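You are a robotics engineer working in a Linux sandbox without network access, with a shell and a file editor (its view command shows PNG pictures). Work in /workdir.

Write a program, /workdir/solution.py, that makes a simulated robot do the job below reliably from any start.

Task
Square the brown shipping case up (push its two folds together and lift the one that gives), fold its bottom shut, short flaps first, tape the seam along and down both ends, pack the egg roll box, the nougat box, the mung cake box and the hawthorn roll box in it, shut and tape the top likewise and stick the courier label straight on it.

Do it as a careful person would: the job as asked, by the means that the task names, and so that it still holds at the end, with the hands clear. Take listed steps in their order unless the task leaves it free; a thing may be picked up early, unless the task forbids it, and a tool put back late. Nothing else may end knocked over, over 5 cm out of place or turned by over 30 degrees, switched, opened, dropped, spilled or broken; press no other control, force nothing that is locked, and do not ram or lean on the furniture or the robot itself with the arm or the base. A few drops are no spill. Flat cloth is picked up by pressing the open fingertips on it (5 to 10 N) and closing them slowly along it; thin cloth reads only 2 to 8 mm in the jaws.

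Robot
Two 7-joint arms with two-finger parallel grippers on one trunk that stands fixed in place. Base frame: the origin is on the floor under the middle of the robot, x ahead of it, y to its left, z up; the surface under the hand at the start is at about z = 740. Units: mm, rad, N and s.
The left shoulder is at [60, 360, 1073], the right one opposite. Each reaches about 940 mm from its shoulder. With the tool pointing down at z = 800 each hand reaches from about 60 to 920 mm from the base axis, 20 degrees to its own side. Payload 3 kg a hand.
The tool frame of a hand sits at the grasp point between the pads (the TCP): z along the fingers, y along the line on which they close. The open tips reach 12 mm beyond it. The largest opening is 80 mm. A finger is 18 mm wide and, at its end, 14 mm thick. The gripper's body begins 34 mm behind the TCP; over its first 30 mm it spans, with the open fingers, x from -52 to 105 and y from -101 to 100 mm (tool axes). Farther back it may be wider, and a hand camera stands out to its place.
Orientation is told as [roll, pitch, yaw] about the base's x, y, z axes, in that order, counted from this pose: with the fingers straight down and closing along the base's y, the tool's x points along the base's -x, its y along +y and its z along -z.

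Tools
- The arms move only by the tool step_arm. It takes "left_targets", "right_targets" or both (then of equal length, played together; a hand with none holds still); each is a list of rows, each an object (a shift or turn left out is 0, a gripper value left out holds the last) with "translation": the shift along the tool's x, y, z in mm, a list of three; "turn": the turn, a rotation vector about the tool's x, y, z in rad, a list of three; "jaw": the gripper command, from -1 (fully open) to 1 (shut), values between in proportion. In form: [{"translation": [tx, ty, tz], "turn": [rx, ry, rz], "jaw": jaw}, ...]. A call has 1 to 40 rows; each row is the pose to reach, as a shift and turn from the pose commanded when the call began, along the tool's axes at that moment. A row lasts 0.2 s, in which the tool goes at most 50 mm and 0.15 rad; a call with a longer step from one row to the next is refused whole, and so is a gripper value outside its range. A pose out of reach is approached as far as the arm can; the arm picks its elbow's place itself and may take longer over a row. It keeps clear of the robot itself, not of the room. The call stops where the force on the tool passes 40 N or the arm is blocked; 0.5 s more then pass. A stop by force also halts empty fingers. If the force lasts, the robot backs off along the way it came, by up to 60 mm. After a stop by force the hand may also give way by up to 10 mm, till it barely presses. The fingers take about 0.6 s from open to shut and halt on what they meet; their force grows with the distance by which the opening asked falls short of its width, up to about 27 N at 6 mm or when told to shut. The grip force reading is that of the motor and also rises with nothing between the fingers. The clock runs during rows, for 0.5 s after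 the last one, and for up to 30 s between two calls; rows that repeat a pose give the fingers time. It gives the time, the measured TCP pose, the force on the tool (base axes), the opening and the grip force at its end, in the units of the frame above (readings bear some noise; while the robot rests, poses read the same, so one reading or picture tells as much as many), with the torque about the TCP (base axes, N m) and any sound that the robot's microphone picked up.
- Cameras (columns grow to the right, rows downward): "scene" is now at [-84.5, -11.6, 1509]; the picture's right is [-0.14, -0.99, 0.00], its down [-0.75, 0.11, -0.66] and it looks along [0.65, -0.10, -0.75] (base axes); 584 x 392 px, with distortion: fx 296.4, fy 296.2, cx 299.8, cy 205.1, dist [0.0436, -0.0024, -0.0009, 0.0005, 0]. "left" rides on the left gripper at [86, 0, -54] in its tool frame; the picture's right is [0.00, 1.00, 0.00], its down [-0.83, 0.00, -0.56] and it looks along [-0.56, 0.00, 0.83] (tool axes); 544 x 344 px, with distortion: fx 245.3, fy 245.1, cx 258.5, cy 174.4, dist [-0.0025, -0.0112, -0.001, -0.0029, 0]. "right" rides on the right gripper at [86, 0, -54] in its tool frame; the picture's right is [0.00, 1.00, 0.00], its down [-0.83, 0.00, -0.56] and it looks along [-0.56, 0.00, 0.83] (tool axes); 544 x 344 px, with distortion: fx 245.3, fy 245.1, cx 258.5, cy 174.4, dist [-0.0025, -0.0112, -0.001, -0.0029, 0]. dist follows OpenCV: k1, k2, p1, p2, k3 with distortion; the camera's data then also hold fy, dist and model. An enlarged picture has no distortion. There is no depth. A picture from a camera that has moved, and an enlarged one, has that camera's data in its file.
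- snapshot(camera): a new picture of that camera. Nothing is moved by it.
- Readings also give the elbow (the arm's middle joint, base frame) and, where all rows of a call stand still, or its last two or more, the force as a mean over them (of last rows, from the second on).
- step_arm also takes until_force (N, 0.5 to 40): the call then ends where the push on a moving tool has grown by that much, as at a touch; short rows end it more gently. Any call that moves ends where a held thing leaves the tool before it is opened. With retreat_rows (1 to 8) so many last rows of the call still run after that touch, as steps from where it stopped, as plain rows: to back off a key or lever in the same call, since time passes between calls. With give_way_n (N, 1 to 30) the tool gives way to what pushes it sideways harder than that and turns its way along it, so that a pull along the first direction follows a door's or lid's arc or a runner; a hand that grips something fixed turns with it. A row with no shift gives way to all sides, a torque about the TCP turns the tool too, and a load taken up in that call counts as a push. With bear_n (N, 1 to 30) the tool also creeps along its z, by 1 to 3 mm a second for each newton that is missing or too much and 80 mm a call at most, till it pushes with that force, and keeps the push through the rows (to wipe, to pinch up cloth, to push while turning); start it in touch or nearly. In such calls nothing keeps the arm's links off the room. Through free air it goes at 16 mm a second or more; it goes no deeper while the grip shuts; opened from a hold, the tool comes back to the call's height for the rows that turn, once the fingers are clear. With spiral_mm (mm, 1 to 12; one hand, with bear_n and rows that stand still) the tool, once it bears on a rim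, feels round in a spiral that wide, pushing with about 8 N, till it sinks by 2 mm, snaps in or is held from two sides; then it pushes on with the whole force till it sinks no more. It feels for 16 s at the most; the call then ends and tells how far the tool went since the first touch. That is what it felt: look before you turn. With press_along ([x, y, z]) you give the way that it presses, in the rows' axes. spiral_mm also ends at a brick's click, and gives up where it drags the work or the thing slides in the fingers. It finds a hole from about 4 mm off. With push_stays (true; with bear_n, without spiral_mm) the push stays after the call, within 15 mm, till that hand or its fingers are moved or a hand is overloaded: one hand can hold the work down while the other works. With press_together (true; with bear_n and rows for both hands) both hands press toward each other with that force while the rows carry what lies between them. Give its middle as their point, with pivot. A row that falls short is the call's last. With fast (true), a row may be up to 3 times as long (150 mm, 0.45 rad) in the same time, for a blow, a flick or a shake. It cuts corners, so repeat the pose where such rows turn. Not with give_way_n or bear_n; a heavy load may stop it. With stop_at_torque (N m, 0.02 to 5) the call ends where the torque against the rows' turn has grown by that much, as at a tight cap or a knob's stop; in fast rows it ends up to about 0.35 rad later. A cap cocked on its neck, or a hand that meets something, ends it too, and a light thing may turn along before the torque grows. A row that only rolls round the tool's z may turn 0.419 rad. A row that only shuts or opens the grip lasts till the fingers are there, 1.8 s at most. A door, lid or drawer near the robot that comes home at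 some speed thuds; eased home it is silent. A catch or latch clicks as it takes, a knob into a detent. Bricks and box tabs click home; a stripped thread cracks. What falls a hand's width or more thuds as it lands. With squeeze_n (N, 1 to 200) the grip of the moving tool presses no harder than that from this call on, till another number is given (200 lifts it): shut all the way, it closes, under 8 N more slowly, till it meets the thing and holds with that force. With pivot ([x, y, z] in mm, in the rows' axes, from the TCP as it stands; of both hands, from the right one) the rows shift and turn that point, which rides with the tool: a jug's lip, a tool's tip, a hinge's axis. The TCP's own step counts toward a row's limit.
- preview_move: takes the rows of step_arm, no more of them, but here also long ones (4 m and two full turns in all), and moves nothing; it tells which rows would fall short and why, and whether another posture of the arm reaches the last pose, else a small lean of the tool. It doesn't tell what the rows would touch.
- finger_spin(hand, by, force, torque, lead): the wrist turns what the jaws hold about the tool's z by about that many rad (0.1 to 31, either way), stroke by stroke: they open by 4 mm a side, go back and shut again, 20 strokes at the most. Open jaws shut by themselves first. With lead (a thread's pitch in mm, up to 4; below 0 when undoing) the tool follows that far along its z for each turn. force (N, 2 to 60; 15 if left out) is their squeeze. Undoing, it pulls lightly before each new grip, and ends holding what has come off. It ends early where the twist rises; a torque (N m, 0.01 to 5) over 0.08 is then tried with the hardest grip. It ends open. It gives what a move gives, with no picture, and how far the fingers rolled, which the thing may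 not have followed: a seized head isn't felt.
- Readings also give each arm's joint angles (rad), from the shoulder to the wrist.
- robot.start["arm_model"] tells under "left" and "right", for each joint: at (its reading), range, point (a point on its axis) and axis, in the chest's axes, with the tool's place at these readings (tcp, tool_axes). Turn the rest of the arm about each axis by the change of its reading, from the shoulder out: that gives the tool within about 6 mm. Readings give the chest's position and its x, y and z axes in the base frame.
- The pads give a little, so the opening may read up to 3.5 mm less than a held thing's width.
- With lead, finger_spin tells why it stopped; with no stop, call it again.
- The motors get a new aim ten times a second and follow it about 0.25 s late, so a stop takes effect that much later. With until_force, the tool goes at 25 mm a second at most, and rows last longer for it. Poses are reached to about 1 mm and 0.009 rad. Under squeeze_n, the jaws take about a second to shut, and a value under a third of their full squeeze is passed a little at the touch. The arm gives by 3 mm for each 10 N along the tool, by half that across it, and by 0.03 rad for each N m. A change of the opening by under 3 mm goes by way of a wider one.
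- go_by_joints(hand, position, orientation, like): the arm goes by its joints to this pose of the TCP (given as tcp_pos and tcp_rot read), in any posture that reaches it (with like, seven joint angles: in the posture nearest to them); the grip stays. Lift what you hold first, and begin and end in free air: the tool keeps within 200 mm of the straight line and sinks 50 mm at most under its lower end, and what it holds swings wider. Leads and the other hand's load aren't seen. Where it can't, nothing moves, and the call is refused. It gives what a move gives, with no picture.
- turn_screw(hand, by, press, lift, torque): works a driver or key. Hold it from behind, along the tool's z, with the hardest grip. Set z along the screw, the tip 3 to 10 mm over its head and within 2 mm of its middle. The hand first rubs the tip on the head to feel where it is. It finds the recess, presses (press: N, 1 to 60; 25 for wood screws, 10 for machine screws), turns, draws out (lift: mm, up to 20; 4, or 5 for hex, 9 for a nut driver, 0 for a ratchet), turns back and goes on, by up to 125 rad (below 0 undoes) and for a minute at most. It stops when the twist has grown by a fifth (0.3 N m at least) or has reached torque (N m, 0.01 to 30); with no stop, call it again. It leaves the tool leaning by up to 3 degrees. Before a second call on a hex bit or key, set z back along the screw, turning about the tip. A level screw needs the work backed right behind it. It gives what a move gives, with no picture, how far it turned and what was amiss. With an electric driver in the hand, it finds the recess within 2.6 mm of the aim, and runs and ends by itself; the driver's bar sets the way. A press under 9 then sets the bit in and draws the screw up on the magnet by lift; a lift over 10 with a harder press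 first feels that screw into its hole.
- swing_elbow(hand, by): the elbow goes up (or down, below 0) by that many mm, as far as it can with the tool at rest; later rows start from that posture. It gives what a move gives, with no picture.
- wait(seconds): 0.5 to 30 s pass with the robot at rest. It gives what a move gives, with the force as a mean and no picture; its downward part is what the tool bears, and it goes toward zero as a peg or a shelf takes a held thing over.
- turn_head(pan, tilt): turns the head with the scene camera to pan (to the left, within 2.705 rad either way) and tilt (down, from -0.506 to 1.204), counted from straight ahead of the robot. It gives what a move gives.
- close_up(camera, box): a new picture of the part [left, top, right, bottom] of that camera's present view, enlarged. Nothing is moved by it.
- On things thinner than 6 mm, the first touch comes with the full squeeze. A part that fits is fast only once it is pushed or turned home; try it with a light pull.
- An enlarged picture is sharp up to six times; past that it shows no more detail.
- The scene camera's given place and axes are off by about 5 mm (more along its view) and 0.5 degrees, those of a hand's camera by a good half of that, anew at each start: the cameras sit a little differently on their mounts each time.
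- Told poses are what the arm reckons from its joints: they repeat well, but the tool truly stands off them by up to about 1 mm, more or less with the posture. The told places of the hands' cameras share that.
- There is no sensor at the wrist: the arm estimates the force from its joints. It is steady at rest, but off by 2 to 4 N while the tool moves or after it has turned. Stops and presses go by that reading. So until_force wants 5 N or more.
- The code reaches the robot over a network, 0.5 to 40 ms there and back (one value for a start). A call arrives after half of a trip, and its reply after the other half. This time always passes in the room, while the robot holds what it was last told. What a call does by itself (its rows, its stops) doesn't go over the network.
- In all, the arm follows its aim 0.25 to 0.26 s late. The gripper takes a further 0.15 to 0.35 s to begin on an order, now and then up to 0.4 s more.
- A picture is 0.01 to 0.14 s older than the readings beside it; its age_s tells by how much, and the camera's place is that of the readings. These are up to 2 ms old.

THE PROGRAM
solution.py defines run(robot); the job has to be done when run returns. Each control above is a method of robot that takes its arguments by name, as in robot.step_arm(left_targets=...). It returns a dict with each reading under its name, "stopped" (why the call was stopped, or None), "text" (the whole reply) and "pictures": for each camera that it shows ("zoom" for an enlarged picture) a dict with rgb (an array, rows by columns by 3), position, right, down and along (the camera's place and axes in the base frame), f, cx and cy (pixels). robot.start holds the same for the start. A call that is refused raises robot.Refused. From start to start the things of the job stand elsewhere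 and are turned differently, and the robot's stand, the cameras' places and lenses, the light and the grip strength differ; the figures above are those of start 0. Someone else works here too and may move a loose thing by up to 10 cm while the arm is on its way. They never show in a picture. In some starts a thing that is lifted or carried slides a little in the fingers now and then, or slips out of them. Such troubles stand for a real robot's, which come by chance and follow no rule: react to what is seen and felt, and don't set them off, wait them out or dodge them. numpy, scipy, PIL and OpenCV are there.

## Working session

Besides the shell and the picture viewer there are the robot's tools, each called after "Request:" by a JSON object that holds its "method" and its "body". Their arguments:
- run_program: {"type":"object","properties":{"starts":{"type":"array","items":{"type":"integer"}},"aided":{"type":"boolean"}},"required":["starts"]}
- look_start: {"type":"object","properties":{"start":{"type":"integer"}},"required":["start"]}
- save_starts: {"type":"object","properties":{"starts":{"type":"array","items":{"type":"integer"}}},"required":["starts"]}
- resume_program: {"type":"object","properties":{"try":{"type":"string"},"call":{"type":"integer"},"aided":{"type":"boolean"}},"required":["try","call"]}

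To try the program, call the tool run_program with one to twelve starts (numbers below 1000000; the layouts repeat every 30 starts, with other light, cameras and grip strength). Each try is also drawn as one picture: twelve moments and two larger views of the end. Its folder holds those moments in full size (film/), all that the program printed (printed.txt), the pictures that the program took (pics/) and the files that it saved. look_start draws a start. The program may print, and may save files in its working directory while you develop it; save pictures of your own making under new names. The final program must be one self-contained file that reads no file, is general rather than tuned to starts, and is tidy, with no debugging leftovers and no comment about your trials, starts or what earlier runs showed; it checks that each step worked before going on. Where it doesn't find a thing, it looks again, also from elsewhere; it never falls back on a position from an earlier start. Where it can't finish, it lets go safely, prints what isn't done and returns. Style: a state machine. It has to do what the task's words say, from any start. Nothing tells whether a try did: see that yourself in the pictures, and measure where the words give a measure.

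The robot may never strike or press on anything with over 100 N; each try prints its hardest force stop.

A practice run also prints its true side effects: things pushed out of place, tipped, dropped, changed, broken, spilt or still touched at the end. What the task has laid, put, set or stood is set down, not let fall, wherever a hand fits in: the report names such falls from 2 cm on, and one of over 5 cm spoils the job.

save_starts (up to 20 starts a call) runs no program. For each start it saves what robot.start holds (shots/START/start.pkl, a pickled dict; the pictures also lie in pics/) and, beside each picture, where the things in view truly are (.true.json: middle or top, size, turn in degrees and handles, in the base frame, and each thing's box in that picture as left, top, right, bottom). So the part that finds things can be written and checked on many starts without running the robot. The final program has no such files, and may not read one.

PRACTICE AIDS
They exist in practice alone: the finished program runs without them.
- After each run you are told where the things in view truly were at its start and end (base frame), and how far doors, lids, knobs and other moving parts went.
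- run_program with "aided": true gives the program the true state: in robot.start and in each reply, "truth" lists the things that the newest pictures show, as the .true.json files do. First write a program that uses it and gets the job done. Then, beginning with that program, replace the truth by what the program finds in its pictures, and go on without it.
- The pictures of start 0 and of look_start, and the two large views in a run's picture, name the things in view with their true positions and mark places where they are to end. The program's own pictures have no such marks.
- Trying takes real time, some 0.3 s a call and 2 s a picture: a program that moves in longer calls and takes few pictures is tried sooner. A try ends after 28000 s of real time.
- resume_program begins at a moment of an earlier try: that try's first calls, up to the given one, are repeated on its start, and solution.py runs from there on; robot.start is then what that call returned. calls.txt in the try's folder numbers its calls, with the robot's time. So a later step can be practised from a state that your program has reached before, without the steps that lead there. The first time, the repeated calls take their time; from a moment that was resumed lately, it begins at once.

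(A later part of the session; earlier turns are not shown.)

```bash
cd /workdir && cat src/b_things.py src/c1_pictures.py
```

```text
# ---------------------------------------------------------------- the things of the job

class Place:
    """Where a thing lies: its middle on the table and the bearing of its long axis."""

    def __init__(self, middle, angle, **more):
        self.middle = at_height(middle, TABLE)
        self.angle = float(angle)
        self.along = heading(angle)
        self.across = np.cross(UP, self.along)
        self.__dict__.update(more)

    def point(self, along=0.0, across=0.0, height=0.0):
        return self.middle + along * self.along + across * self.across + height * UP

    def is_at(self, other, distance, angle):
        return np.linalg.norm(self.middle - other.middle) < distance and abs(wrap(self.angle - other.angle)) < angle


# The case: half lengths to the hinges of its flaps, and the heights of the long flaps' hinges.
CARD = 3.5
FLAP = 75.0
HALF_LONG, HALF_SHORT = 112.0, 77.0
RIM_BOTTOM_UP, RIM_UPRIGHT = 177.0, 103.7
SHORT_FLAP_DROP = 4.0
LONG_FLAP_HALF, SHORT_FLAP_HALF = 108.0, 71.5

# On the lying case, from the middle of its lower wall: the fold on the left and the hinge on the right.
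FOLD, HINGE = 111.5, 108.5

# Angles of the far, near, right and left flaps, inward from upright.
OPEN, SPREAD, SHUT = (0, 0, 0, 0), (-44, -44, -30, -30), (90, 90, 90, 90)

# Where the work is done: both arms reach these places in every posture that the job needs.
BLANK_SPOT = Place([452, -286], -90)
CASE_SPOT = Place([468, -160], -120)
LABEL_SPOT = Place([377, -150], -90)
GUN_SPOT = Place([535, -625], -12)

# The tape gun, from the middle of its roll, and its roller, from the place where it is held.
GUN_GRIP = (-75.0, -25.5, 29.0)
ROLLER_REACH, ROLLER_LEAD, ROLLER_RADIUS = 179.0, 32.5, 12.0

# How far the tape runs down each end.
TAPE_LEG = 48.0

# The label bends at a third and two thirds of its length; it lies this high on its feeder.
LABEL_LENGTH, LABEL_WIDTH, FEEDER_TOP = 90.0, 60.0, 75.0

# Boxes in the order of packing: height, place along the case, lean of the hand, height of what lies beneath.
BOXES = {"egg roll box": (38, -47, 22, 0), "hawthorn roll box": (36, 35, -16, 0),
         "nougat box": (30, -50, 18, 38), "mung cake box": (34, 35, -12, 36)}


# ---------------------------------------------------------------- pictures

def ramp(value, low, high):
    return np.clip((value - low) / (high - low), 0, 1)


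# How much each pixel of a view looks like a thing, from 0 to 1.
COLOURS = {
    "card": lambda v: ramp(np.minimum(v.red, -v.blue), 0, 0.26),
    "gun": lambda v: ramp(v.red + v.blue, 0.1, 0.8),
    "label": lambda v: ramp(v.light, -0.45, 0.4),
    "stuck label": lambda v: ramp(v.light, -0.1, 0.3) * ramp(v.red - v.blue, 0.5, 0.15),
    "egg roll box": lambda v: ramp(v.red + v.blue, 0, 0.5),
    "nougat box": lambda v: ramp(v.blue, 0.1, 0.45),
    "mung cake box": lambda v: np.minimum.reduce([ramp(v.red - v.blue, -0.5, 0.1), ramp(v.blue, -0.1, -0.5),
                                                  ramp(v.red, 0.1, -0.2)]),
    "hawthorn roll box": lambda v: ramp(v.blue, -0.45, -1.1) * ramp(v.red, -0.2, 0.1),
}


class View:
    """A picture with its camera. Its colours are logarithms of ratios to the table's colour in the same picture.

    The mount is how far the camera truly sits off its given place: a shift and a turn in its own axes."""

    def __init__(self, picture, mount):
        self.picture = picture
        self.mount = mount
        self.size = np.array(picture["rgb"].shape[1::-1])
        self.axes = np.c_[picture["right"], picture["down"], picture["along"]]
        logs = np.log(cv2.GaussianBlur(picture["rgb"].astype(np.float32), (0, 0), 0.6) + 8)
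        logs -= self.table_colour(logs)
        self.red, self.blue, self.light = logs[..., 0] - logs[..., 1], logs[..., 2] - logs[..., 1], logs.max(axis=2)

    def table_colour(self, logs):
        x, y = np.mgrid[310:900:8, -750:450:8].reshape(2, -1)
        pixels = self.project(np.c_[x, y, np.full(len(x), TABLE)])
        column, row = pixels[self.shows(pixels)].astype(int).T
        samples = logs[row, column] if len(row) > 50 else logs.reshape(-1, 3)
        cast = samples[:, ::2] - samples[:, 1:2]
        usual = np.array([-0.07, -0.05])
        for width in (0.18, 0.08, 0.05):
            distance = np.linalg.norm(cast - usual, axis=1)
            alike = distance < max(width, np.percentile(distance, 5))
            usual = np.median(cast[alike], axis=0)
        return np.median(samples[alike], axis=0)

    def depth(self, points):
        return np.maximum((points - self.picture["position"]) @ self.axes[:, 2], 20)

    def project(self, points, mount=None):
        mount, lens = self.mount if mount is None else mount, self.picture
        own = (points - lens["position"]) @ self.axes - mount[:3]
        own = own - np.cross(np.radians(mount[3:]), own)
        x, y = np.moveaxis(own[..., :2] / np.maximum(own[..., 2:], 20), -1, 0)
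        k1, k2, p1, p2, _ = lens.get("dist", np.zeros(5))
        r2 = np.minimum(x * x + y * y, 2.5)
        scale = 1 + r2 * (k1 + r2 * k2)
        return np.stack([lens["cx"] + lens["f"] * (x * scale + 2 * p1 * x * y + p2 * (r2 + 2 * x * x)),
                         lens["cy"] + lens.get("fy", lens["f"]) * (y * scale + 2 * p2 * x * y + p1 * (r2 + 2 * y * y))], -1)

    def shows(self, pixels):
        return ((pixels >= 2) & (pixels < self.size - 2)).all(axis=-1)

    @staticmethod
    def sample(image, pixels):
        pixels = np.atleast_3d(pixels).astype(np.float32)
        return cv2.remap(image.astype(np.float32), pixels[..., 0], pixels[..., 1], cv2.INTER_LINEAR)

    def outline(self, solids, spacing):
        """Points on the outline of convex solids, as weights on their corners, and the outward normals there."""
        corners = np.vstack(solids)
        pixels = self.project(corners).astype(np.float32)
        firsts = np.cumsum([0] + [len(solid) for solid in solids])
        hulls = [a + cv2.convexHull(pixels[a:b], returnPoints=False)[:, 0] for a, b in zip(firsts, firsts[1:])]
        weights, normals, way = [], [], 0.0
        for hull in hulls:
            for i, j in zip(hull, np.roll(hull, -1)):
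                side = pixels[j] - pixels[i]
                normal = np.array([side[1], -side[0]]) / max(np.linalg.norm(side), 1e-6)
                length = np.linalg.norm(side) * self.depth(corners[i]) / self.picture["f"]
                for share in np.arange(way, length, spacing) / max(length, 1e-6):
                    beside = tuple(map(float, pixels[i] + share * side + 1.5 * normal))
                    if all(cv2.pointPolygonTest(pixels[other], beside, False) < 0 for other in hulls):
                        weights.append(np.bincount([i, j], [1 - share, share], len(corners)))
                        normals.append(normal)
                way = (way - length) % spacing
        return np.reshape(weights, (-1, len(corners))), np.reshape(normals, (-1, 2))

    def edges(self, image, solids, reach):
        """Where the image steps down within reach mm of the outline: weights, normals, pixels, and the share found."""
        weights, normals = self.outline(solids, 5)
        points = weights @ np.vstack(solids)
        pixels = self.project(points)
        shown = self.shows(pixels)
        if shown.sum() < 8:
            return weights[:0], normals[:0], pixels[:0], 0.0
        weights, normals, pixels = weights[shown], normals[shown], pixels[shown]
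        width = max(1.5, reach * self.picture["f"] / self.depth(points).mean())
        offsets = np.arange(-int(4 * width), int(4 * width) + 1) / 4
        places = pixels[:, None] + offsets[:, None] * normals[:, None]
        step = sum(self.sample(image, places - d * normals[:, None]) - self.sample(image, places + d * normals[:, None])
                   for d in (0.7, 1.5)) / 2
        best = (step * (1 - 0.3 * (offsets / width) ** 2)).argmax(axis=1)
        rows = np.arange(len(best))
        good = (step[rows, best] > 0.25) & self.shows(places[rows, best]) & (np.abs(offsets[best]) < offsets[-1])
        return weights[good], normals[good], places[rows, best][good], good.sum() / max(shown.sum(), len(shown) / 2)


def search(view, colour, model, start, reach, step, turns):
    """The place near start at which a model's outline best borders a colour; values begin with x, y and angle."""
    scale = view.picture["f"] / view.depth(at_height(start, TABLE + 50))
    image = cv2.GaussianBlur(COLOURS[colour](view), (0, 0), max(0.5, step * scale / 2.5))
    x, y = (np.arange(-int(r / step), int(r / step) + 1) * step for r in np.broadcast_to(reach, 2))
    shifts = np.stack(np.meshgrid(x, y, [0.0]), -1).reshape(-1, 1, 3)
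    best = -np.inf, None
    for by in turns:
        values = np.array(start, float)
        values[2] += by
        solids = model(values)
        weights, normals = view.outline(solids, 2 * step)
        points = weights @ np.vstack(solids) + shifts
        pixels = view.project(points)
        aside = normals * (0.8 * step * view.picture["f"] / view.depth(points))[..., None]
        scores = ((view.sample(image, pixels - aside) - view.sample(image, pixels + aside))
                  * view.shows(pixels + aside)).mean(axis=1)
        values[:2] += shifts[scores.argmax(), 0, :2]
        if scores.max() > best[0]:
            best = scores.max(), values
    return best[1]


def fit(views, colour, model, start, spread, reach, mounts=()):
    """Fits a model's outline to the edges of a colour; tells the values and the share of the outline that was found.

    Each value may differ from its start by about its spread. The given camera mounts are corrected along the way."""
    images = [COLOURS[colour](view) for view in views]
    count = len(start)
    prior = np.r_[start, np.zeros(6 * len(mounts))]
    spread = np.r_[spread, [3, 3, 4, 0.4, 0.4, 0.4] * len(mounts)]
    values = np.concatenate([start, *mounts]).astype(float)
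    for width in np.geomspace(reach, 3, 5):
        found = [view.edges(image, model(values[:count]), width) for view, image in zip(views, images)]

        def misses(trial):
            for mount, part in zip(mounts, trial[count:].reshape(-1, 6)):
                mount[:] = part
            corners = np.vstack(model(trial[:count]))
            off = np.concatenate([((view.project(weights @ corners) - pixels) * normals).sum(axis=1)
                                  for view, (weights, normals, pixels, _) in zip(views, found)])
            # Stray edges count for little.
            return np.r_[off / (1 + (3 * off / width) ** 2) ** 0.4 / 1.5, (trial - prior) / spread]

        values = least_squares(misses, values, x_scale=spread, max_nfev=12).x
        misses(values)
    return values[:count], min(view.edges(image, model(values[:count]), 3)[3] for view, image in zip(views, images))


# ---------------------------------------------------------------- shapes

def block(place, along, across, height):
    return np.array([place.point(a, b, h) for a in along for b in across for h in height])


def sheet(edge, reach):
    """A piece of card that runs from an edge (two points) along a vector."""
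    half = unit(np.cross(edge[1] - edge[0], reach)) * CARD / 2
    return np.array([end + part * reach + side * half for end in edge for part in (0, 1) for side in (-1, 1)])


def gun_shape(values):
    """The red parts of the gun: the hub of its roll and its handle."""
    gun = Place(values[:2], values[2])
    section = [(10.6 * side, 16 * up) for side in (-1, 1) for up in (-0.7, 0.7)] \
        + [(6.4 * side, 16 * up) for side in (-1, 1) for up in (-1, 1)]
    return [np.array([gun.point(36 * cos(a), 36 * sin(a), 53) for a in range(0, 360, 15)]),
            np.array([gun.point(u, GUN_GRIP[1] + v, GUN_GRIP[2] + h) for u in (-186, -60) for v, h in section])]


def label_shape(values):
    """Values: x, y, angle and height."""
    return [block(Place(values[:2], values[2]), (-LABEL_LENGTH / 2, LABEL_LENGTH / 2), (-LABEL_WIDTH / 2, LABEL_WIDTH / 2),
                  values[3:4])]


def box_shape(values):
    """Values: x, y, angle, the height of its foot, its width and its height."""
    foot, width, height = values[3:]
    return [block(Place(values[:2], values[2]), (-46, 46), (-width / 2, width / 2), (foot, foot + height))]


def tube_shape(values):
    """The case lying on a long wall. Values: x and y of that wall's middle, angle and the slope of the ends."""
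    tube = Place(values[:2], values[2])
    rise = 150 * (tube.along * cos(values[3]) + UP * sin(values[3]))
    ring = [tube.point(a, 0, CARD) + k * rise for a, k in ((-110, 0), (110, 0), (110, 1), (-110, 1))]
    solids = []
    for start, end, flaps in zip(ring, ring[1:] + ring[:1], ((LONG_FLAP_HALF, 126.5), (SHORT_FLAP_HALF, 122.7)) * 2):
        way = unit(end - start)
        middle = (start + end) / 2 + np.cross(tube.across, way) * CARD / 2
        for half, width in ((np.linalg.norm(end - start) / 2 + 1, 50.5), flaps):
            solids.append(sheet([middle + side * half * way - width * tube.across for side in (-1, 1)], 2 * width * tube.across))
    return solids


def case_shape(values, rim):
    """The standing case. Values: x, y, angle, shear of the ends, sway of the lower flaps, and the upper flaps' angles.

    The flaps are the far, near, right and left ones; their angles count inward from upright."""
    case = Place(values[:2], values[2])
    slant = heading(values[2] + 90 + values[3])
    solids = [np.array([case.point(a * (HALF_LONG + 1), 0, h) + b * (HALF_SHORT + CARD / 2) * slant
                        for a in (-1, 1) for b in (-1, 1) for h in (rim - 101, rim - CARD / 2)])]
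    for angle, side, is_long in zip(values[5:], (1, -1, 1, -1), (True, True, False, False)):
        out, way = (side * slant, LONG_FLAP_HALF * case.along) if is_long else (side * case.along, SHORT_FLAP_HALF * slant)
        hinge, drop = case.middle + out * (HALF_SHORT if is_long else HALF_LONG), 0 if is_long else SHORT_FLAP_DROP
        edge = np.array([hinge - way, hinge + way])
        solids.append(sheet(edge + (rim - drop) * UP, FLAP * (UP * cos(angle) - out * sin(angle))))
        if rim == RIM_BOTTOM_UP:
            solids.append(sheet(edge + (rim - 101 + drop) * UP, -FLAP * UP + (values[4] * case.across if is_long else 0)))
    return solids
```

```bash
cd /workdir && cat src/c2_eyes.py
```

```text
# ---------------------------------------------------------------- eyes

class Eyes:
    """Finds the things of the job by fitting their outlines to pictures."""

    def __init__(self, arms):
        self.arms = arms
        self.mounts = {camera: np.zeros(6) for camera in ("scene", *HANDS)}
        self.calibrated = False
        self.overview = None

    def snapshot(self, camera):
        return View(self.arms.robot.snapshot(camera=camera)["pictures"][camera], self.mounts[camera])

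    def close_up(self, point, width):
        """The part of the head's view that is about width mm wide around a point."""
        whole = self.overview = self.overview or self.snapshot("scene")
        half = np.minimum(np.array([1 / 2, 1 / 3]) * width * whole.picture["f"] / whole.depth(point), whole.size / 2 - 1)
        centre = np.clip(whole.project(point), half, whole.size - 1 - half)
        reply = self.arms.robot.close_up(camera="scene", box=[int(v) for v in (*(centre - half), *(centre + half))])
        return View(reply["pictures"]["zoom"], self.mounts["scene"])

    def from_above(self, hand, point, towards, height, distance=170):
        """Takes a hand's camera to a height over the table, short of a point and looking towards it."""
        way = heading(towards)
        self.arms.travel(**{hand: (at_height(point, TABLE + height - 54) - (distance - 86) * way, tool_axes(-UP, -way), 80)})
        return self.snapshot(hand)

    def lookouts(self, hand, point, width, bearings):
        """Views of a part of the table: the head's, and for as long as more are wanted, a hand's from several sides."""
        yield self.close_up(point, width)
        for towards in bearings:
            view = self.from_above(hand, point, towards, 430)
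            self.arms.rest(hand)
            yield view

    @staticmethod
    def find(views, colour, model, starts, spread, reach, step, turns, enough):
        """The best fit from several starts in the first view that shows enough of the outline, or None."""
        for view in views:
            fits = [fit([view], colour, model, search(view, colour, model, start, reach, step, turns), spread, 1.4 * step)
                    for start in starts]
            values, share = max(fits, key=lambda result: result[1])
            if share >= enough:
                return values
        return None

    def calibrate(self, blank):
        """Learns how the three cameras truly sit from their views of the flat case."""
        views = [self.close_up(blank.middle, 750)]
        for hand, bearings in (("right", (0, 170)), ("left", (-20,))):
            views += [self.from_above(hand, blank.middle, towards, 360) for towards in bearings]
            self.arms.rest(hand)
        _, share = fit(views, "card", tube_shape, [*blank.point(-75)[:2], blank.angle, 2], [40, 40, 15, 0.1], 25,
                       list(self.mounts.values()))
        self.calibrated = share > 0.7
        if not self.calibrated:
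            for mount in self.mounts.values():
                mount[:] = 0

    # ------------------------------------------------------------ the case

    def lying_case(self, slopes):
        """The flat or opened case, by the middle of the wall that it lies on, or None."""
        values = self.find(self.lookouts("right", np.array([490, -200, TABLE + 40]), 950, (0, 50)), "card", tube_shape,
                           [[490, -130, -90, slope] for slope in slopes], [40, 40, 15, 0.1 if slopes == [2] else 12],
                           (220, 260), 15, range(-72, 73, 8), 0.75)
        return None if values is None else Place(values[:2], values[2], slope=values[3])

    def standing_case(self, rim, flaps, near, hands_free=True):
        """The standing case with its flaps at about one of the given sets of angles, or None."""
        point = near.point(height=rim / 2 + 20)
        views = self.lookouts("right", point, 750, (75, 30) if hands_free else ())
        values = self.find(views, "card", lambda v: case_shape(v, rim),
                           [[*near.middle[:2], near.angle, 0, 0, *angles] for angles in flaps],
                           [40, 40, 15, 2, 3] + [10] * 4, 135, 12, range(-40, 41, 8), 0.72)
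        return None if values is None else Place(values[:2], values[2], rim=rim, flaps=values[5:])

    def held_case(self, case):
        """The case whose flaps the left hand holds down, seen past that hand by the right one, or None."""
        views = (self.from_above("right", CASE_SPOT.middle, towards, case.rim + 240, 270) for towards in (85, 100))
        values = self.find(views, "card", lambda v: case_shape(v, case.rim), [[*case.middle[:2], case.angle, 0, 0, *SHUT]],
                           [15, 15, 6, 2, 3] + [0.5] * 4, 16, 8, (-6, -3, 0, 3, 6), 0.5)
        self.arms.rest("right")
        return None if values is None else Place(values[:2], values[2], rim=case.rim, flaps=np.array(SHUT))

    def is_taped(self, case):
        """Whether the shut flaps are redder to both sides of the seam, all along it, than farther out."""
        for view in self.lookouts("right", case.point(height=case.rim), 500, (60, 100)):
            def redness(across):
                strip = np.array([[case.point(a, b, case.rim + CARD / 2) for b in across] for a in range(-95, 96, 10)])
                return view.sample(view.red, view.project(strip)).mean(axis=1)

            bare = redness((-62, -56, 56, 62))
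            if min(np.mean(redness((4 * side, 6 * side, 8 * side)) > bare + 0.04) for side in (-1, 1)) >= 0.75:
                return True
        return False

    # ------------------------------------------------------------ the gun, the boxes and the label

    def gun(self, near=None):
        """The gun; with near, as the right hand sees it from where it is."""
        if near:
            values = self.find([self.snapshot("right")], "gun", gun_shape, [[*near.middle[:2], near.angle]], [30, 30, 15],
                               48, 8, range(-18, 19, 6), 0.6)
        else:
            values = self.find(self.lookouts("right", np.array([520, -520, TABLE]), 800, (0, -25, 20)), "gun", gun_shape,
                               [[540, -510, -10]], [30, 30, 15], (230, 260), 10, range(-70, 71, 7), 0.75)
        return None if values is None else Place(values[:2], values[2])

    def box(self, name, near=None):
        """A box that lies flat or on its side; with near, as the left hand sees it from where it is."""
        height = BOXES[name][0]
        sizes, spread = [(48, height), (height, 48)], [20, 20, 15, 5, 0.3, 0.3]
        if near:
            values = self.find([self.snapshot("left")], name, box_shape,
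                               [[*near.middle[:2], near.angle, near.foot, *size] for size in sizes], spread,
                               42, 6, range(-20, 21, 10), 0.6)
        else:
            for centre, bearings in (([570, 190], (0, -30)), ([520, -100], (-20,))):
                values = self.find(self.lookouts("left", at_height(centre, TABLE), 800, bearings), name, box_shape,
                                   [[*centre, 0, 7, *size] for size in sizes], spread, 300, 10, range(0, 180, 15), 0.62)
                if values is not None:
                    break
        return None if values is None else Place(values[:2], values[2], foot=values[3], width=values[4], height=values[5])

    def is_packed(self, name, case):
        """Whether the left hand, from above the case, sees the box's colour within the walls."""
        view = self.snapshot("left")
        grid = np.array([[case.point(a, b, 50) for a in range(-104, 105, 4)] for b in range(-68, 69, 4)])
        return (view.sample(COLOURS[name](view), view.project(grid)) > 0.5).sum() * 4 * 4 > 700

    def label(self, near=None):
        """The label on its feeder, pointing away from its free end; with near, as the right hand sees it."""
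        if near:
            values = self.find([self.snapshot("right")], "label", label_shape, [[*near.middle[:2], near.angle, FEEDER_TOP]],
                               [20, 20, 15, 0.5], 36, 6, range(-20, 21, 10), 0.7)
        else:
            values = self.find(self.lookouts("right", np.array([730, -90, TABLE + FEEDER_TOP]), 750, (20, 50)), "label",
                               label_shape, [[730, -90, 0, FEEDER_TOP]], [20, 20, 15, 0.5], (210, 240), 10,
                               range(-60, 61, 15), 0.85)
        return None if values is None else Place(values[:2], values[2])

    def stuck_label(self, case):
        """The label on top of the case, or None."""
        top = case.rim + CARD / 2
        values = self.find(self.lookouts("right", case.point(0, 38, top), 450, (30, 80)), "stuck label", label_shape,
                           [[*case.point(0, 20)[:2], case.angle, top]], [20, 20, 15, 0.5], 70, 7, range(-90, 90, 12), 0.7)
        return None if values is None else Place(values[:2], values[2])
```

```bash
cd /workdir && cat src/d_moves.py && sed -n 1,330p src/e_job.py
```

```text
# ---------------------------------------------------------------- hand poses

def spoke(case, angle):
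    """Direction in the lying case's cross-section, at an angle up from its long axis."""
    return case.along * cos(angle) + UP * sin(angle)


def clamp_poses(point, angle, roll, tilt, half):
    """Both hands' poses with the fingertips on the case's ends, half mm to either side of point.

    The cameras are rolled from straight up towards the far side, the wrists tilted towards the cameras."""
    along = heading(angle)
    camera = UP * cos(roll) + np.cross(UP, along) * sin(roll)
    corner = 8 * np.sign(tilt)
    poses = {}
    for hand in HANDS:
        inward = -SIDE[hand] * along
        axes = tool_axes(inward * cos(tilt) - camera * sin(tilt), camera)
        poses[hand] = point - inward * half + corner * camera - axes @ [corner, 0, 12], axes, 30
    return poses


def both(steps):
    """Turns a list of pairs of poses into a path for each hand."""
    return {hand: [step[hand] for step in steps] for hand in HANDS}


def against_flap(hinge, out, angle, radius, axes, outline, clear=0.0, face=1):
    """TCP at which a finger just touches a flap, the first point of its outline being radius mm from the hinge.

    The flap's angle counts inward from upright; face is 1 for its outer face and -1 for its inner one."""
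    along = UP * cos(angle) - out * sin(angle)
    normal = face * (out * cos(angle) + UP * sin(angle))
    points = np.vstack([np.linspace(p, q, 20) for p, q in zip(outline, outline[1:])]) @ axes.T
    offsets = points - points[0]
    depth = (offsets @ normal)[offsets @ along + radius <= FLAP].min()
    return hinge + along * radius + normal * (CARD / 2 + clear - depth) - points[0]


def spread_long(case, hand, angle, clear=0.0, above=0.0):
    """Pose with the fingertips on the inner face of the hand's long flap."""
    out = SIDE[hand] * case.across
    axes = tool_axes(leaning(out, np.interp(angle, [-20, 0], [12, 16])), out)
    hinge = case.point(height=case.rim) + out * HALF_SHORT
    return against_flap(hinge, out, angle, 52, axes, [[8, 0, 12], [-8, 0, 12]], clear, -1) + above * UP, axes, 40


def fold_long(case, hand, angle, clear=0.0, above=0.0):
    """Pose with the fingertips on the outer face of the hand's long flap."""
    shift, gap, tilt, radius = (45, 80, 25, 70) if hand == "left" else (-50, 40, 30, 58)
    out = SIDE[hand] * case.across
    axes = tool_axes(leaning(out, np.interp(angle, [-35, -8, 22], [0, 0.6 * tilt, tilt])), out)
    hinge = case.point(shift, height=case.rim) + out * HALF_SHORT
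    outline = [[-8, 0, 12], [8, 0, 12], [-8, 0, 12], [-9, 0, 10], [-9, 0, -34]]
    p = against_flap(hinge, out, angle, np.interp(angle, [30, 80], [63, radius]), axes, outline, clear)
    return p + above * UP, axes, gap


def at_short(case, hand, angle, face, clear=0.0, above=0.0):
    """Pose with the inner finger on the hand's short flap."""
    out = SIDE[hand] * case.along
    axes = tool_axes(leaning(out, np.interp(angle, [0, 60], [0, 16])), SIDE[hand] * case.across)
    gap = 50 if face < 0 else np.interp(angle, [0, 60], [20, 80])
    pad, back = gap / 2, gap / 2 + 13
    outline = np.array([[0, pad, 12], [0, back, 12]] if face < 0 else
                       [[0, back, 12], [0, pad, 12], [0, back, 12], [0, back + 1, 0], [0, back + 12, -34]])
    outline[:, 1] *= np.sign(axes[:, 1] @ -out)
    hinge = case.point(height=case.rim - SHORT_FLAP_DROP) + out * HALF_LONG
    p = against_flap(hinge, out, angle, np.interp(angle, [-20, 0], [56, 50]), axes, outline, clear, face)
    return p + above * UP, axes, gap


def hold_top(case, hand, height, along, across, yaw=0.0, tilt=25.0, gap=80):
    """Pose of a hand that leans to its own side, the middle between its fingertips at a place over the shut flaps."""
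    out = turn(UP, yaw) @ case.across * SIDE[hand]
    axes = tool_axes(leaning(out, tilt), out)
    return case.point(along, across, case.rim + CARD / 2 + height) - axes @ [8, 0, 12], axes, gap


def gun_pose(case, along, height, lean, reach=ROLLER_REACH):
    """Pose of the right hand with the gun's roller over the seam and its handle leaning ahead."""
    handle = UP * cos(lean) + case.along * sin(lean)
    behind = UP * sin(lean) - case.along * cos(lean)
    roller = case.point(along, 0, case.rim + CARD / 2 + height)
    return roller + reach * handle + ROLLER_LEAD * behind, tool_axes(-case.across, handle)


def gun_grip(gun, above=0.0):
    return gun.point(*GUN_GRIP) + above * UP, tool_axes(-UP, -gun.along)


def box_grip(box, above=0.0):
    camera = heading(wrap(box.angle - 100, 180) + 100)
    return box.point(height=np.clip(box.foot, 0, 8) + box.height - 2 + above), tool_axes(leaning(-camera, 15), camera)


def label_grip(label, bend, gap, depth=14.0, clear=0.0):
    """Pose with the lower pad under the label's free end, which is bent up and lies depth mm within the fingers."""
    axes = tool_axes(leaning(-label.along, 30), -label.across)
    normal = label.along * sin(60) + UP * cos(60)
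    end = label.point(-15 - 30 * cos(bend), 0, FEEDER_TOP + 33 * sin(bend))
    return end + axes[:, 2] * (depth - 12) + normal * (gap / 2 - clear), axes, gap


def label_over(case, slope, above=0.0, back=0.0):
    """Pose in which the held label rises at a slope from the place of its free end on the far flap."""
    axes = tool_axes(leaning(case.along, 28), case.across)
    free_end = case.point(back - LABEL_LENGTH / 2, 38, case.rim + CARD / 2 + above)
    return free_end + 59.5 * (case.along * cos(slope) + UP * sin(slope)) - 27 * axes[:, 2], axes


# ---------------------------------------------------------------- the job

class Job:
    """The state machine. Each state looks, does one step, checks it and returns the name of the next state."""

    # For each state: what it achieves, and the state to go on from after a setback.
    STATES = {
        "begin": ("taking the hands aside", "begin"),
        "clear_gun": ("laying the tape gun aside", "clear_gun"),
        "lay_out": ("laying the flat case out", "lay_out"),
        "square": ("squaring the case", "lay_out"),
        "stand": ("standing the case bottom up", "stand"),
        "shut_bottom": ("folding the bottom shut", "shut_bottom"),
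        "tape_bottom": ("taping the bottom", "shut_bottom"),
        "turn_over": ("turning the case upright", "turn_over"),
        "open_top": ("opening the top", "open_top"),
        "pack": ("packing the boxes", "pack"),
        "shut_top": ("folding the top shut", "shut_top"),
        "tape_top": ("taping the top", "shut_top"),
        "label": ("sticking the label on", "label"),
        "return_gun": ("putting the tape gun back", "return_gun"),
    }
    TRIES = 4

    def __init__(self, robot):
        self.arms = Arms(robot)
        self.eyes = Eyes(self.arms)
        self.setbacks = Counter()
        self.put_down = None  # how to be rid of what the hands hold
        self.gun_home = None
        self.case = None
        self.packed = []

    def run(self, state="begin"):
        while state:
            try:
                state = getattr(self, state)()
            except Setback as setback:
                state = self.recover(state, setback)

    def recover(self, state, setback):
        """Frees the hands and tells the state to go on from."""
        doing, again = self.STATES[state]
        print(f"Setback while {doing}: {setback}.")
        self.let_go()
        self.setbacks[again] += 1
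        if self.setbacks[again] < self.TRIES + 2 * (state == "pack"):
            return again
        steps = list(self.STATES)
        left = [self.STATES[step][0] for step in steps[steps.index(state):]]
        print("Not done:", ", ".join(left if state == "return_gun" else left[:-1]) + ".")
        return "return_gun" if self.gun_home and state != "return_gun" else None

    def let_go(self):
        """Sets down what is held, draws each hand back along its fingers and takes it aside."""
        arms = self.arms
        put_down, self.put_down = self.put_down, None
        if put_down:
            with suppress(Setback):
                put_down()
        for hand in reversed(HANDS):
            p, axes = arms.aim[hand]
            if p[2] < 1020:
                with suppress(Setback):
                    arms.move(step=15, **{hand: [(p - 25 * axes[:, 2], None), (p - 70 * axes[:, 2] + 60 * UP, None)]})
            try:
                arms.rest(hand)
            except Setback:
                with suppress(Setback):
                    arms.swing(hand, (arms.REST[hand][0], FINGERS_DOWN), arms.REST[hand][1])

    def begin(self):
        self.arms.call("turn_head", pan=-0.15, tilt=0.85)
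        self.arms.rest(*HANDS)
        return "clear_gun"

    def close_in(self, hand, thing, hover, heights, look):
        """Lowers a hand towards a thing, looking at each height; tells where it lies, or None if it is no longer there."""
        for height in heights:
            self.arms.travel(**{hand: hover(thing, height)})
            seen = look(thing)
            if not seen or height == heights[-1] and not seen.is_at(thing, 8, 6):
                return None
            thing = seen
        return thing

    # ------------------------------------------------------------ the gun

    def clear_gun(self):
        """Lays the gun aside, where the hands will not meet it."""
        place = self.pick_gun()
        self.gun_home = self.gun_home or place
        self.put_gun(GUN_SPOT)
        return "lay_out"

    def return_gun(self):
        self.pick_gun()
        self.put_gun(self.gun_home)
        need(need(self.eyes.gun(), "the gun is not to be seen").is_at(self.gun_home, 25, 12), "the gun is not in its place")
        return None

    def pick_gun(self):
        """Lifts the gun just off the table and tells where it lay."""
        arms = self.arms
        for _ in range(self.TRIES):
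            gun = need(self.eyes.gun(), "the gun is not to be seen")
            arms.travel(right=gun_grip(gun, 220) + (60,))
            gun = self.close_in("right", gun, gun_grip, (130, 70), self.eyes.gun)
            if gun:
                arms.move(right=gun_grip(gun, 45))
                if not arms.move(right=gun_grip(gun), step=5, hold=1, feel=12) and 18 < arms.grip("right", 0) < 26:
                    self.put_down = lambda: self.put_gun(gun)
                    arms.move(right=gun_grip(gun, 20), step=10)
                    return gun
                arms.grip("right", 60)
            arms.rest("right")
        raise Setback("the gun's handle is not in the fingers")

    def put_gun(self, place):
        arms = self.arms
        if arms.gap("right") > 10:
            arms.move(right=[gun_grip(place, max(20, arms.aim["right"][0][2] - TABLE - GUN_GRIP[2]))], step=15)
            arms.move(right=gun_grip(place, 20), step=30)
            arms.move(right=gun_grip(place), step=4, hold=2, feel=15)
        self.put_down = None
        arms.grip("right", 60)
        arms.move(right=arms.shifted("right", 100 * UP))
        arms.rest("right")

    # ------------------------------------------------------------ squaring

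    def lay_out(self):
        """Brings the flat case to the middle of the table."""
        for _ in range(8):
            case = self.case = need(self.eyes.lying_case([2, 20, 45, 75] if self.setbacks["lay_out"] else [2]),
                                    "the flat case is not to be seen")
            blank = Place(case.point(75), case.angle)
            if case.slope > 8:
                return "square" if case.slope < 65 else "stand"
            if not blank.is_at(BLANK_SPOT, *((12, 3) if self.eyes.calibrated else (25, 8))):
                self.slide(blank)
            elif self.eyes.calibrated:
                return "square"
            else:
                self.eyes.calibrate(blank)
        raise Setback("the flat case does not stay where it is put")

    def slide(self, blank):
        arms = self.arms

        def over(place, height):
            return place.point(height=height), tool_axes(-UP, -place.across), 80

        arms.travel(right=[over(blank, 220), over(blank, 40)], hold=2)
        if self.eyes.has_moved(tube_shape([*blank.point(-75)[:2], blank.angle, 2])):
            arms.rest("right")
            return
        need(arms.move(right=over(blank, 16), step=2, feel=6), "the fingers did not meet the flat case")
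        height = arms.aim["right"][0][2] - TABLE - 3
        arms.move(right=over(blank, height), step=2, hold=1)
        # Card turns under the fingers only while it slides, so the hand stirs as it turns.
        twist, shift = BLANK_SPOT.angle - blank.angle, BLANK_SPOT.middle - blank.middle
        loops = int(abs(twist) / 10 + 0.8)
        way = [Place(blank.middle + shift * k + 14 * (heading(360 * loops * k) - heading(0)), blank.angle + twist * k)
               for k in np.linspace(0, 1, 8 * loops + 2)]
        arms.move(right=[over(place, height) for place in way], step=14, hold=2)
        arms.move(right=over(BLANK_SPOT, 120), step=20)
        arms.rest("right")

    def square(self):
        """Opens the case and bends it past square, so that it stays open."""
        if self.case.slope <= 8:
            self.lift_fold(self.case, 8 + self.setbacks["lay_out"])
        self.bend_over(self.case, 9 if self.case.slope <= 8 else self.case.slope - 6)
        self.arms.rest(*HANDS)
        need(need(self.eyes.lying_case([78]), "the case is not open").slope >= 65, "the case has sprung back")
        return "stand"

    def lift_fold(self, case, push):
        """Pushes the two folds together, each by push mm, and lifts the right one."""
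        arms, right = self.arms, case.along

        def stop(angle, squeeze):
            tilt = np.interp(angle, [24, 45], [4, 21])
            axes = tool_axes(leaning(-right, tilt), right)
            height = 18 * sin(tilt) + np.interp(angle, [12, 24, 45], [2.4, 3.4, 4.0])
            return case.point(squeeze + np.interp(angle, [20, 45], [0, 3]) - FOLD, 0, height) - axes @ [8, 0, 12], axes

        def lift(angle, squeeze):
            axes = tool_axes(leaning(right, -5), -right)
            fold = case.point(HINGE, 0, CARD) + 150 * spoke(case, angle) + CARD * spoke(case, angle - 90)
            return fold - squeeze * right - axes @ [8, 0, np.interp(angle, [2, 30], [9, 4])], axes

        def squeezing(steps, step):
            arms.move(left=[stop(a, s) for a, s in steps], right=[lift(a, s) for a, s in steps], hold=2, step=step)

        beside = {"left": stop(2, -10), "right": lift(2, -10)}
        arms.travel(**{hand: [(p + 200 * UP, axes, 40), (p + 60 * UP, axes)] for hand, (p, axes) in beside.items()})
        need(not self.eyes.has_moved(tube_shape([*case.middle[:2], case.angle, 2])), "the case has moved")
        arms.move(**beside, step=20, hold=2)
        squeezing([(2, 3)] + [(angle, push) for angle in (2, 4, 6, 8, 11)], 3)
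        squeezing([(15, 5), (20, 3), (25, 2), (30, 1)], 5)
        if (arms.force("right") - arms.force("left")) @ right / 2 < -18:
            squeezing([(20, 1), (10, 3), (2, 2), (2, -10)], 5)
            raise Setback("the fold did not give")
        squeezing([(35, 1), (40, 1), (45, 1)], 5)
        back = [(40, 1), (30, 0), (20, 0), (15, -4), (15, -15)]
        arms.move(left=[stop(a, 0) for a, _ in back], right=[lift(a, s) for a, s in back], step=8, hold=2)
        arms.move(left=arms.shifted("left", 25 * UP - 4 * right), right=arms.shifted("right", 60 * UP, 80))

    def bend_over(self, case, first):
        """Leads the lifted fold up and over from the slope first, while the left hand braces the other end."""
        arms, right = self.arms, case.along
        # The case is let slide to the right meanwhile, which makes room for the left wrist.
        slide = np.clip(case.middle[1] + 272, 0, 60)

        def shift(angle):
            return np.interp(angle, [max(20, first), 85], [0, slide])

        def brace(angle, press, give=0.0):
            axes = tool_axes(leaning(-right, np.interp(angle, [20, 90], [6, 58])), right)
            wall = case.point(shift(angle) + give - FOLD, 0, CARD) + 22 * spoke(case, angle)
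            return wall + (CARD - press) * spoke(case, angle + 90) - axes @ [8, 0, 12], axes, 40

        def cradle(angle, squeeze, lower):
            axes = tool_axes(-spoke(case, 83), -case.across)
            fold = case.point(HINGE + shift(angle) + np.interp(angle, [0, 90, 180], [0, CARD, 0]), 0, CARD) + 150 * spoke(case, angle)
            p = fold - (squeeze + 0.5) * right - (4.7 + lower) * UP - axes @ [0, -40, 12]
            upright = tool_axes(-spoke(case, np.interp(angle, [100, 125], [83, 91])), -case.across)
            return p + (axes - upright) @ [0, 47, 12], upright, 80

        # The inner finger presses the top wall down a little, which brings the fold to the outer finger's pad.
        p, axes, _ = cradle(first, -12, 5)
        if case.slope > 8:
            arms.travel(left=(brace(first, -20)[0] + 170 * UP - 60 * right, *brace(first, -20)[1:]), right=(p + 170 * UP, axes, 80))
        arms.move(right=[(p + 70 * UP, axes), (p + 25 * UP, axes)], left=[brace(first, -20), brace(first, -10)])
        arms.move(right=(p, axes), left=brace(first, 2.5), step=6, hold=1)
        steps = [(first, 3), (first + 5, 4), (first + 11, 3)] + [(a, 1) for a in range(25, 91, 5) if a > first + 13]
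        arms.move(left=[brace(a, 3, np.interp(a, [9, 20, 60], [0, 2, 0])) for a, _ in steps],
                  right=[cradle(a, s, np.interp(a, [65, 85], [5, 7])) for a, s in steps], step=6, twist=3.5, hold=2)
        arms.move(left=[arms.shifted("left", z * UP - d * right) for d, z in ((4, 0), (8, 0), (14, 0), (30, 8), (70, 150))], step=20)
        arms.move(right=[cradle(a, 0, 7 if a <= 120 else 5) for a in (*range(95, 131, 5), 133)], step=6, twist=3.5, hold=2)
        arms.move(right=[cradle(a, 0, np.interp(a, [100, 160], [-4, 4])) for a in range(130, 99, -5)], step=6, twist=3.5, hold=2)
        arms.move(right=[arms.shifted("right", 30 * right + 30 * UP), arms.shifted("right", 100 * right + 60 * UP)], step=10)

    # ------------------------------------------------------------ carrying the case between both hands

    def clamp(self, poses):
        """Closes both hands on the case's ends."""
        arms = self.arms
        along = unit(poses["right"][0] - poses["left"][0])
        idle = arms.force("right") - arms.force("left")
        arms.move(**poses, step=4, hold=3)
        need((arms.force("right") - arms.force("left") - idle) @ along / 2 > 5, "the case is not between the hands")
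        self.put_down = self.lower_case

    def lower_case(self):
        arms = self.arms
        drop = min(arms.aim[hand][0][2] for hand in HANDS) - TABLE - 85
        arms.move(**{hand: arms.shifted(hand, -max(drop, 0) * UP) for hand in HANDS}, step=5, feel=8)

    def release(self, place, *steps):
        """Takes both hands off the case's ends and away."""
        arms = self.arms
        self.put_down = None
        arms.move(**both(steps), step=10)
        arms.move(left=arms.shifted("left", 110 * UP - 30 * place.along),
                  right=arms.shifted("right", 70 * UP + 120 * place.across + 20 * place.along))
        arms.rest(*HANDS)

    def reach_ends(self, case, poses, go):
        """Brings both hands to poses beside the standing case's ends."""
        (left, *left_rest), (right, *right_rest) = poses["left"], poses["right"]
        go(left=[(left + 170 * UP - 40 * case.along, *left_rest), poses["left"]],
           right=[(right + 90 * UP + 130 * case.across + 25 * case.along, *right_rest), poses["right"]])

    def stand(self):
        """Stands the lying case bottom up."""
        arms = self.arms
        if self.setbacks["stand"] and self.eyes.standing_case(RIM_BOTTOM_UP, [OPEN], CASE_SPOT):
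            return "shut_bottom"
        tube = need(self.eyes.lying_case([78, 60]), "the lying case is not to be seen")
        start = tube.point(75 * cos(tube.slope), 0, 78)
        low, high, end = start + 30 * UP, np.array([440, -200, 910.0]), CASE_SPOT.point(height=126)

        def poses(middle, angle, roll, half=108):
            grip = turn(heading(angle), -roll) @ (35 * UP - 28 * heading(angle + 90))
            return clamp_poses(middle + grip, angle, roll - 45, 22, half)

        wide = 120 + 75 * abs(cos(tube.slope))
        arms.travel(**both([poses(start + 150 * UP, tube.angle, 0, wide + 35), poses(start, tube.angle, 0, wide)]))
        self.clamp(poses(start, tube.angle, 0))
        arms.move(**both([poses(low, tube.angle, 0)]
                         + [poses(low + (high - low) * min(1, roll / 45), -90, roll) for roll in range(15, 91, 15)]
                         + [poses(end + 20 * UP, CASE_SPOT.angle, 90)]), step=20, twist=6)
        arms.move(**poses(end, CASE_SPOT.angle, 90), step=6, hold=2)
        self.release(CASE_SPOT, *(poses(end, CASE_SPOT.angle, 90, half) for half in (118, 140)))
        need(self.eyes.standing_case(RIM_BOTTOM_UP, [OPEN], CASE_SPOT), "the case does not stand")
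        return "shut_bottom"

    def turn_over(self):
        """Turns the case from bottom up to upright."""
        arms = self.arms
        if self.setbacks["turn_over"] and self.eyes.standing_case(RIM_UPRIGHT, [OPEN], CASE_SPOT, opening_seen=True):
            return "open_top"
        case = self.case_at(CASE_SPOT, RIM_BOTTOM_UP, [SHUT])
        start, high, end = case.point(height=91), np.array([480, -160, 920.0]), CASE_SPOT.point(height=84.5)

        def poses(point, angle, roll, half=109):
            return clamp_poses(point, angle, roll, np.interp(roll, [-180, -135, -90, -45, 0], [-45, -30, 0, 20, 25]), half)

        self.reach_ends(case, poses(start, case.angle, -180, 135), arms.travel)
        self.clamp(poses(start, case.angle, -180))
        arms.move(**both([poses(start + 30 * UP, case.angle, -180)] + [poses(high, -100, roll) for roll in range(-165, 1, 15)]
                         + [poses(end + 40 * UP, CASE_SPOT.angle, 0), poses(end + 6 * UP, CASE_SPOT.angle, 0)]),
                  step=15, twist=5.5)
        arms.move(**poses(end, CASE_SPOT.angle, 0), step=3, hold=2)
        self.release(CASE_SPOT, poses(end, CASE_SPOT.angle, 0, 118), poses(end + 10 * UP, CASE_SPOT.angle, 0, 140))
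        need(self.eyes.standing_case(RIM_UPRIGHT, [OPEN], CASE_SPOT, opening_seen=True), "the case does not stand upright")
        return "open_top"

    def case_at(self, spot, rim, flaps):
        """Finds the standing case and carries it to a spot unless it is there."""
        for _ in range(3):
            case = need(self.eyes.standing_case(rim, flaps, spot), "the case is not to be seen as it should be")
            if case.is_at(spot, 13, 4.5):
                return case
            self.carry(case, spot)
```

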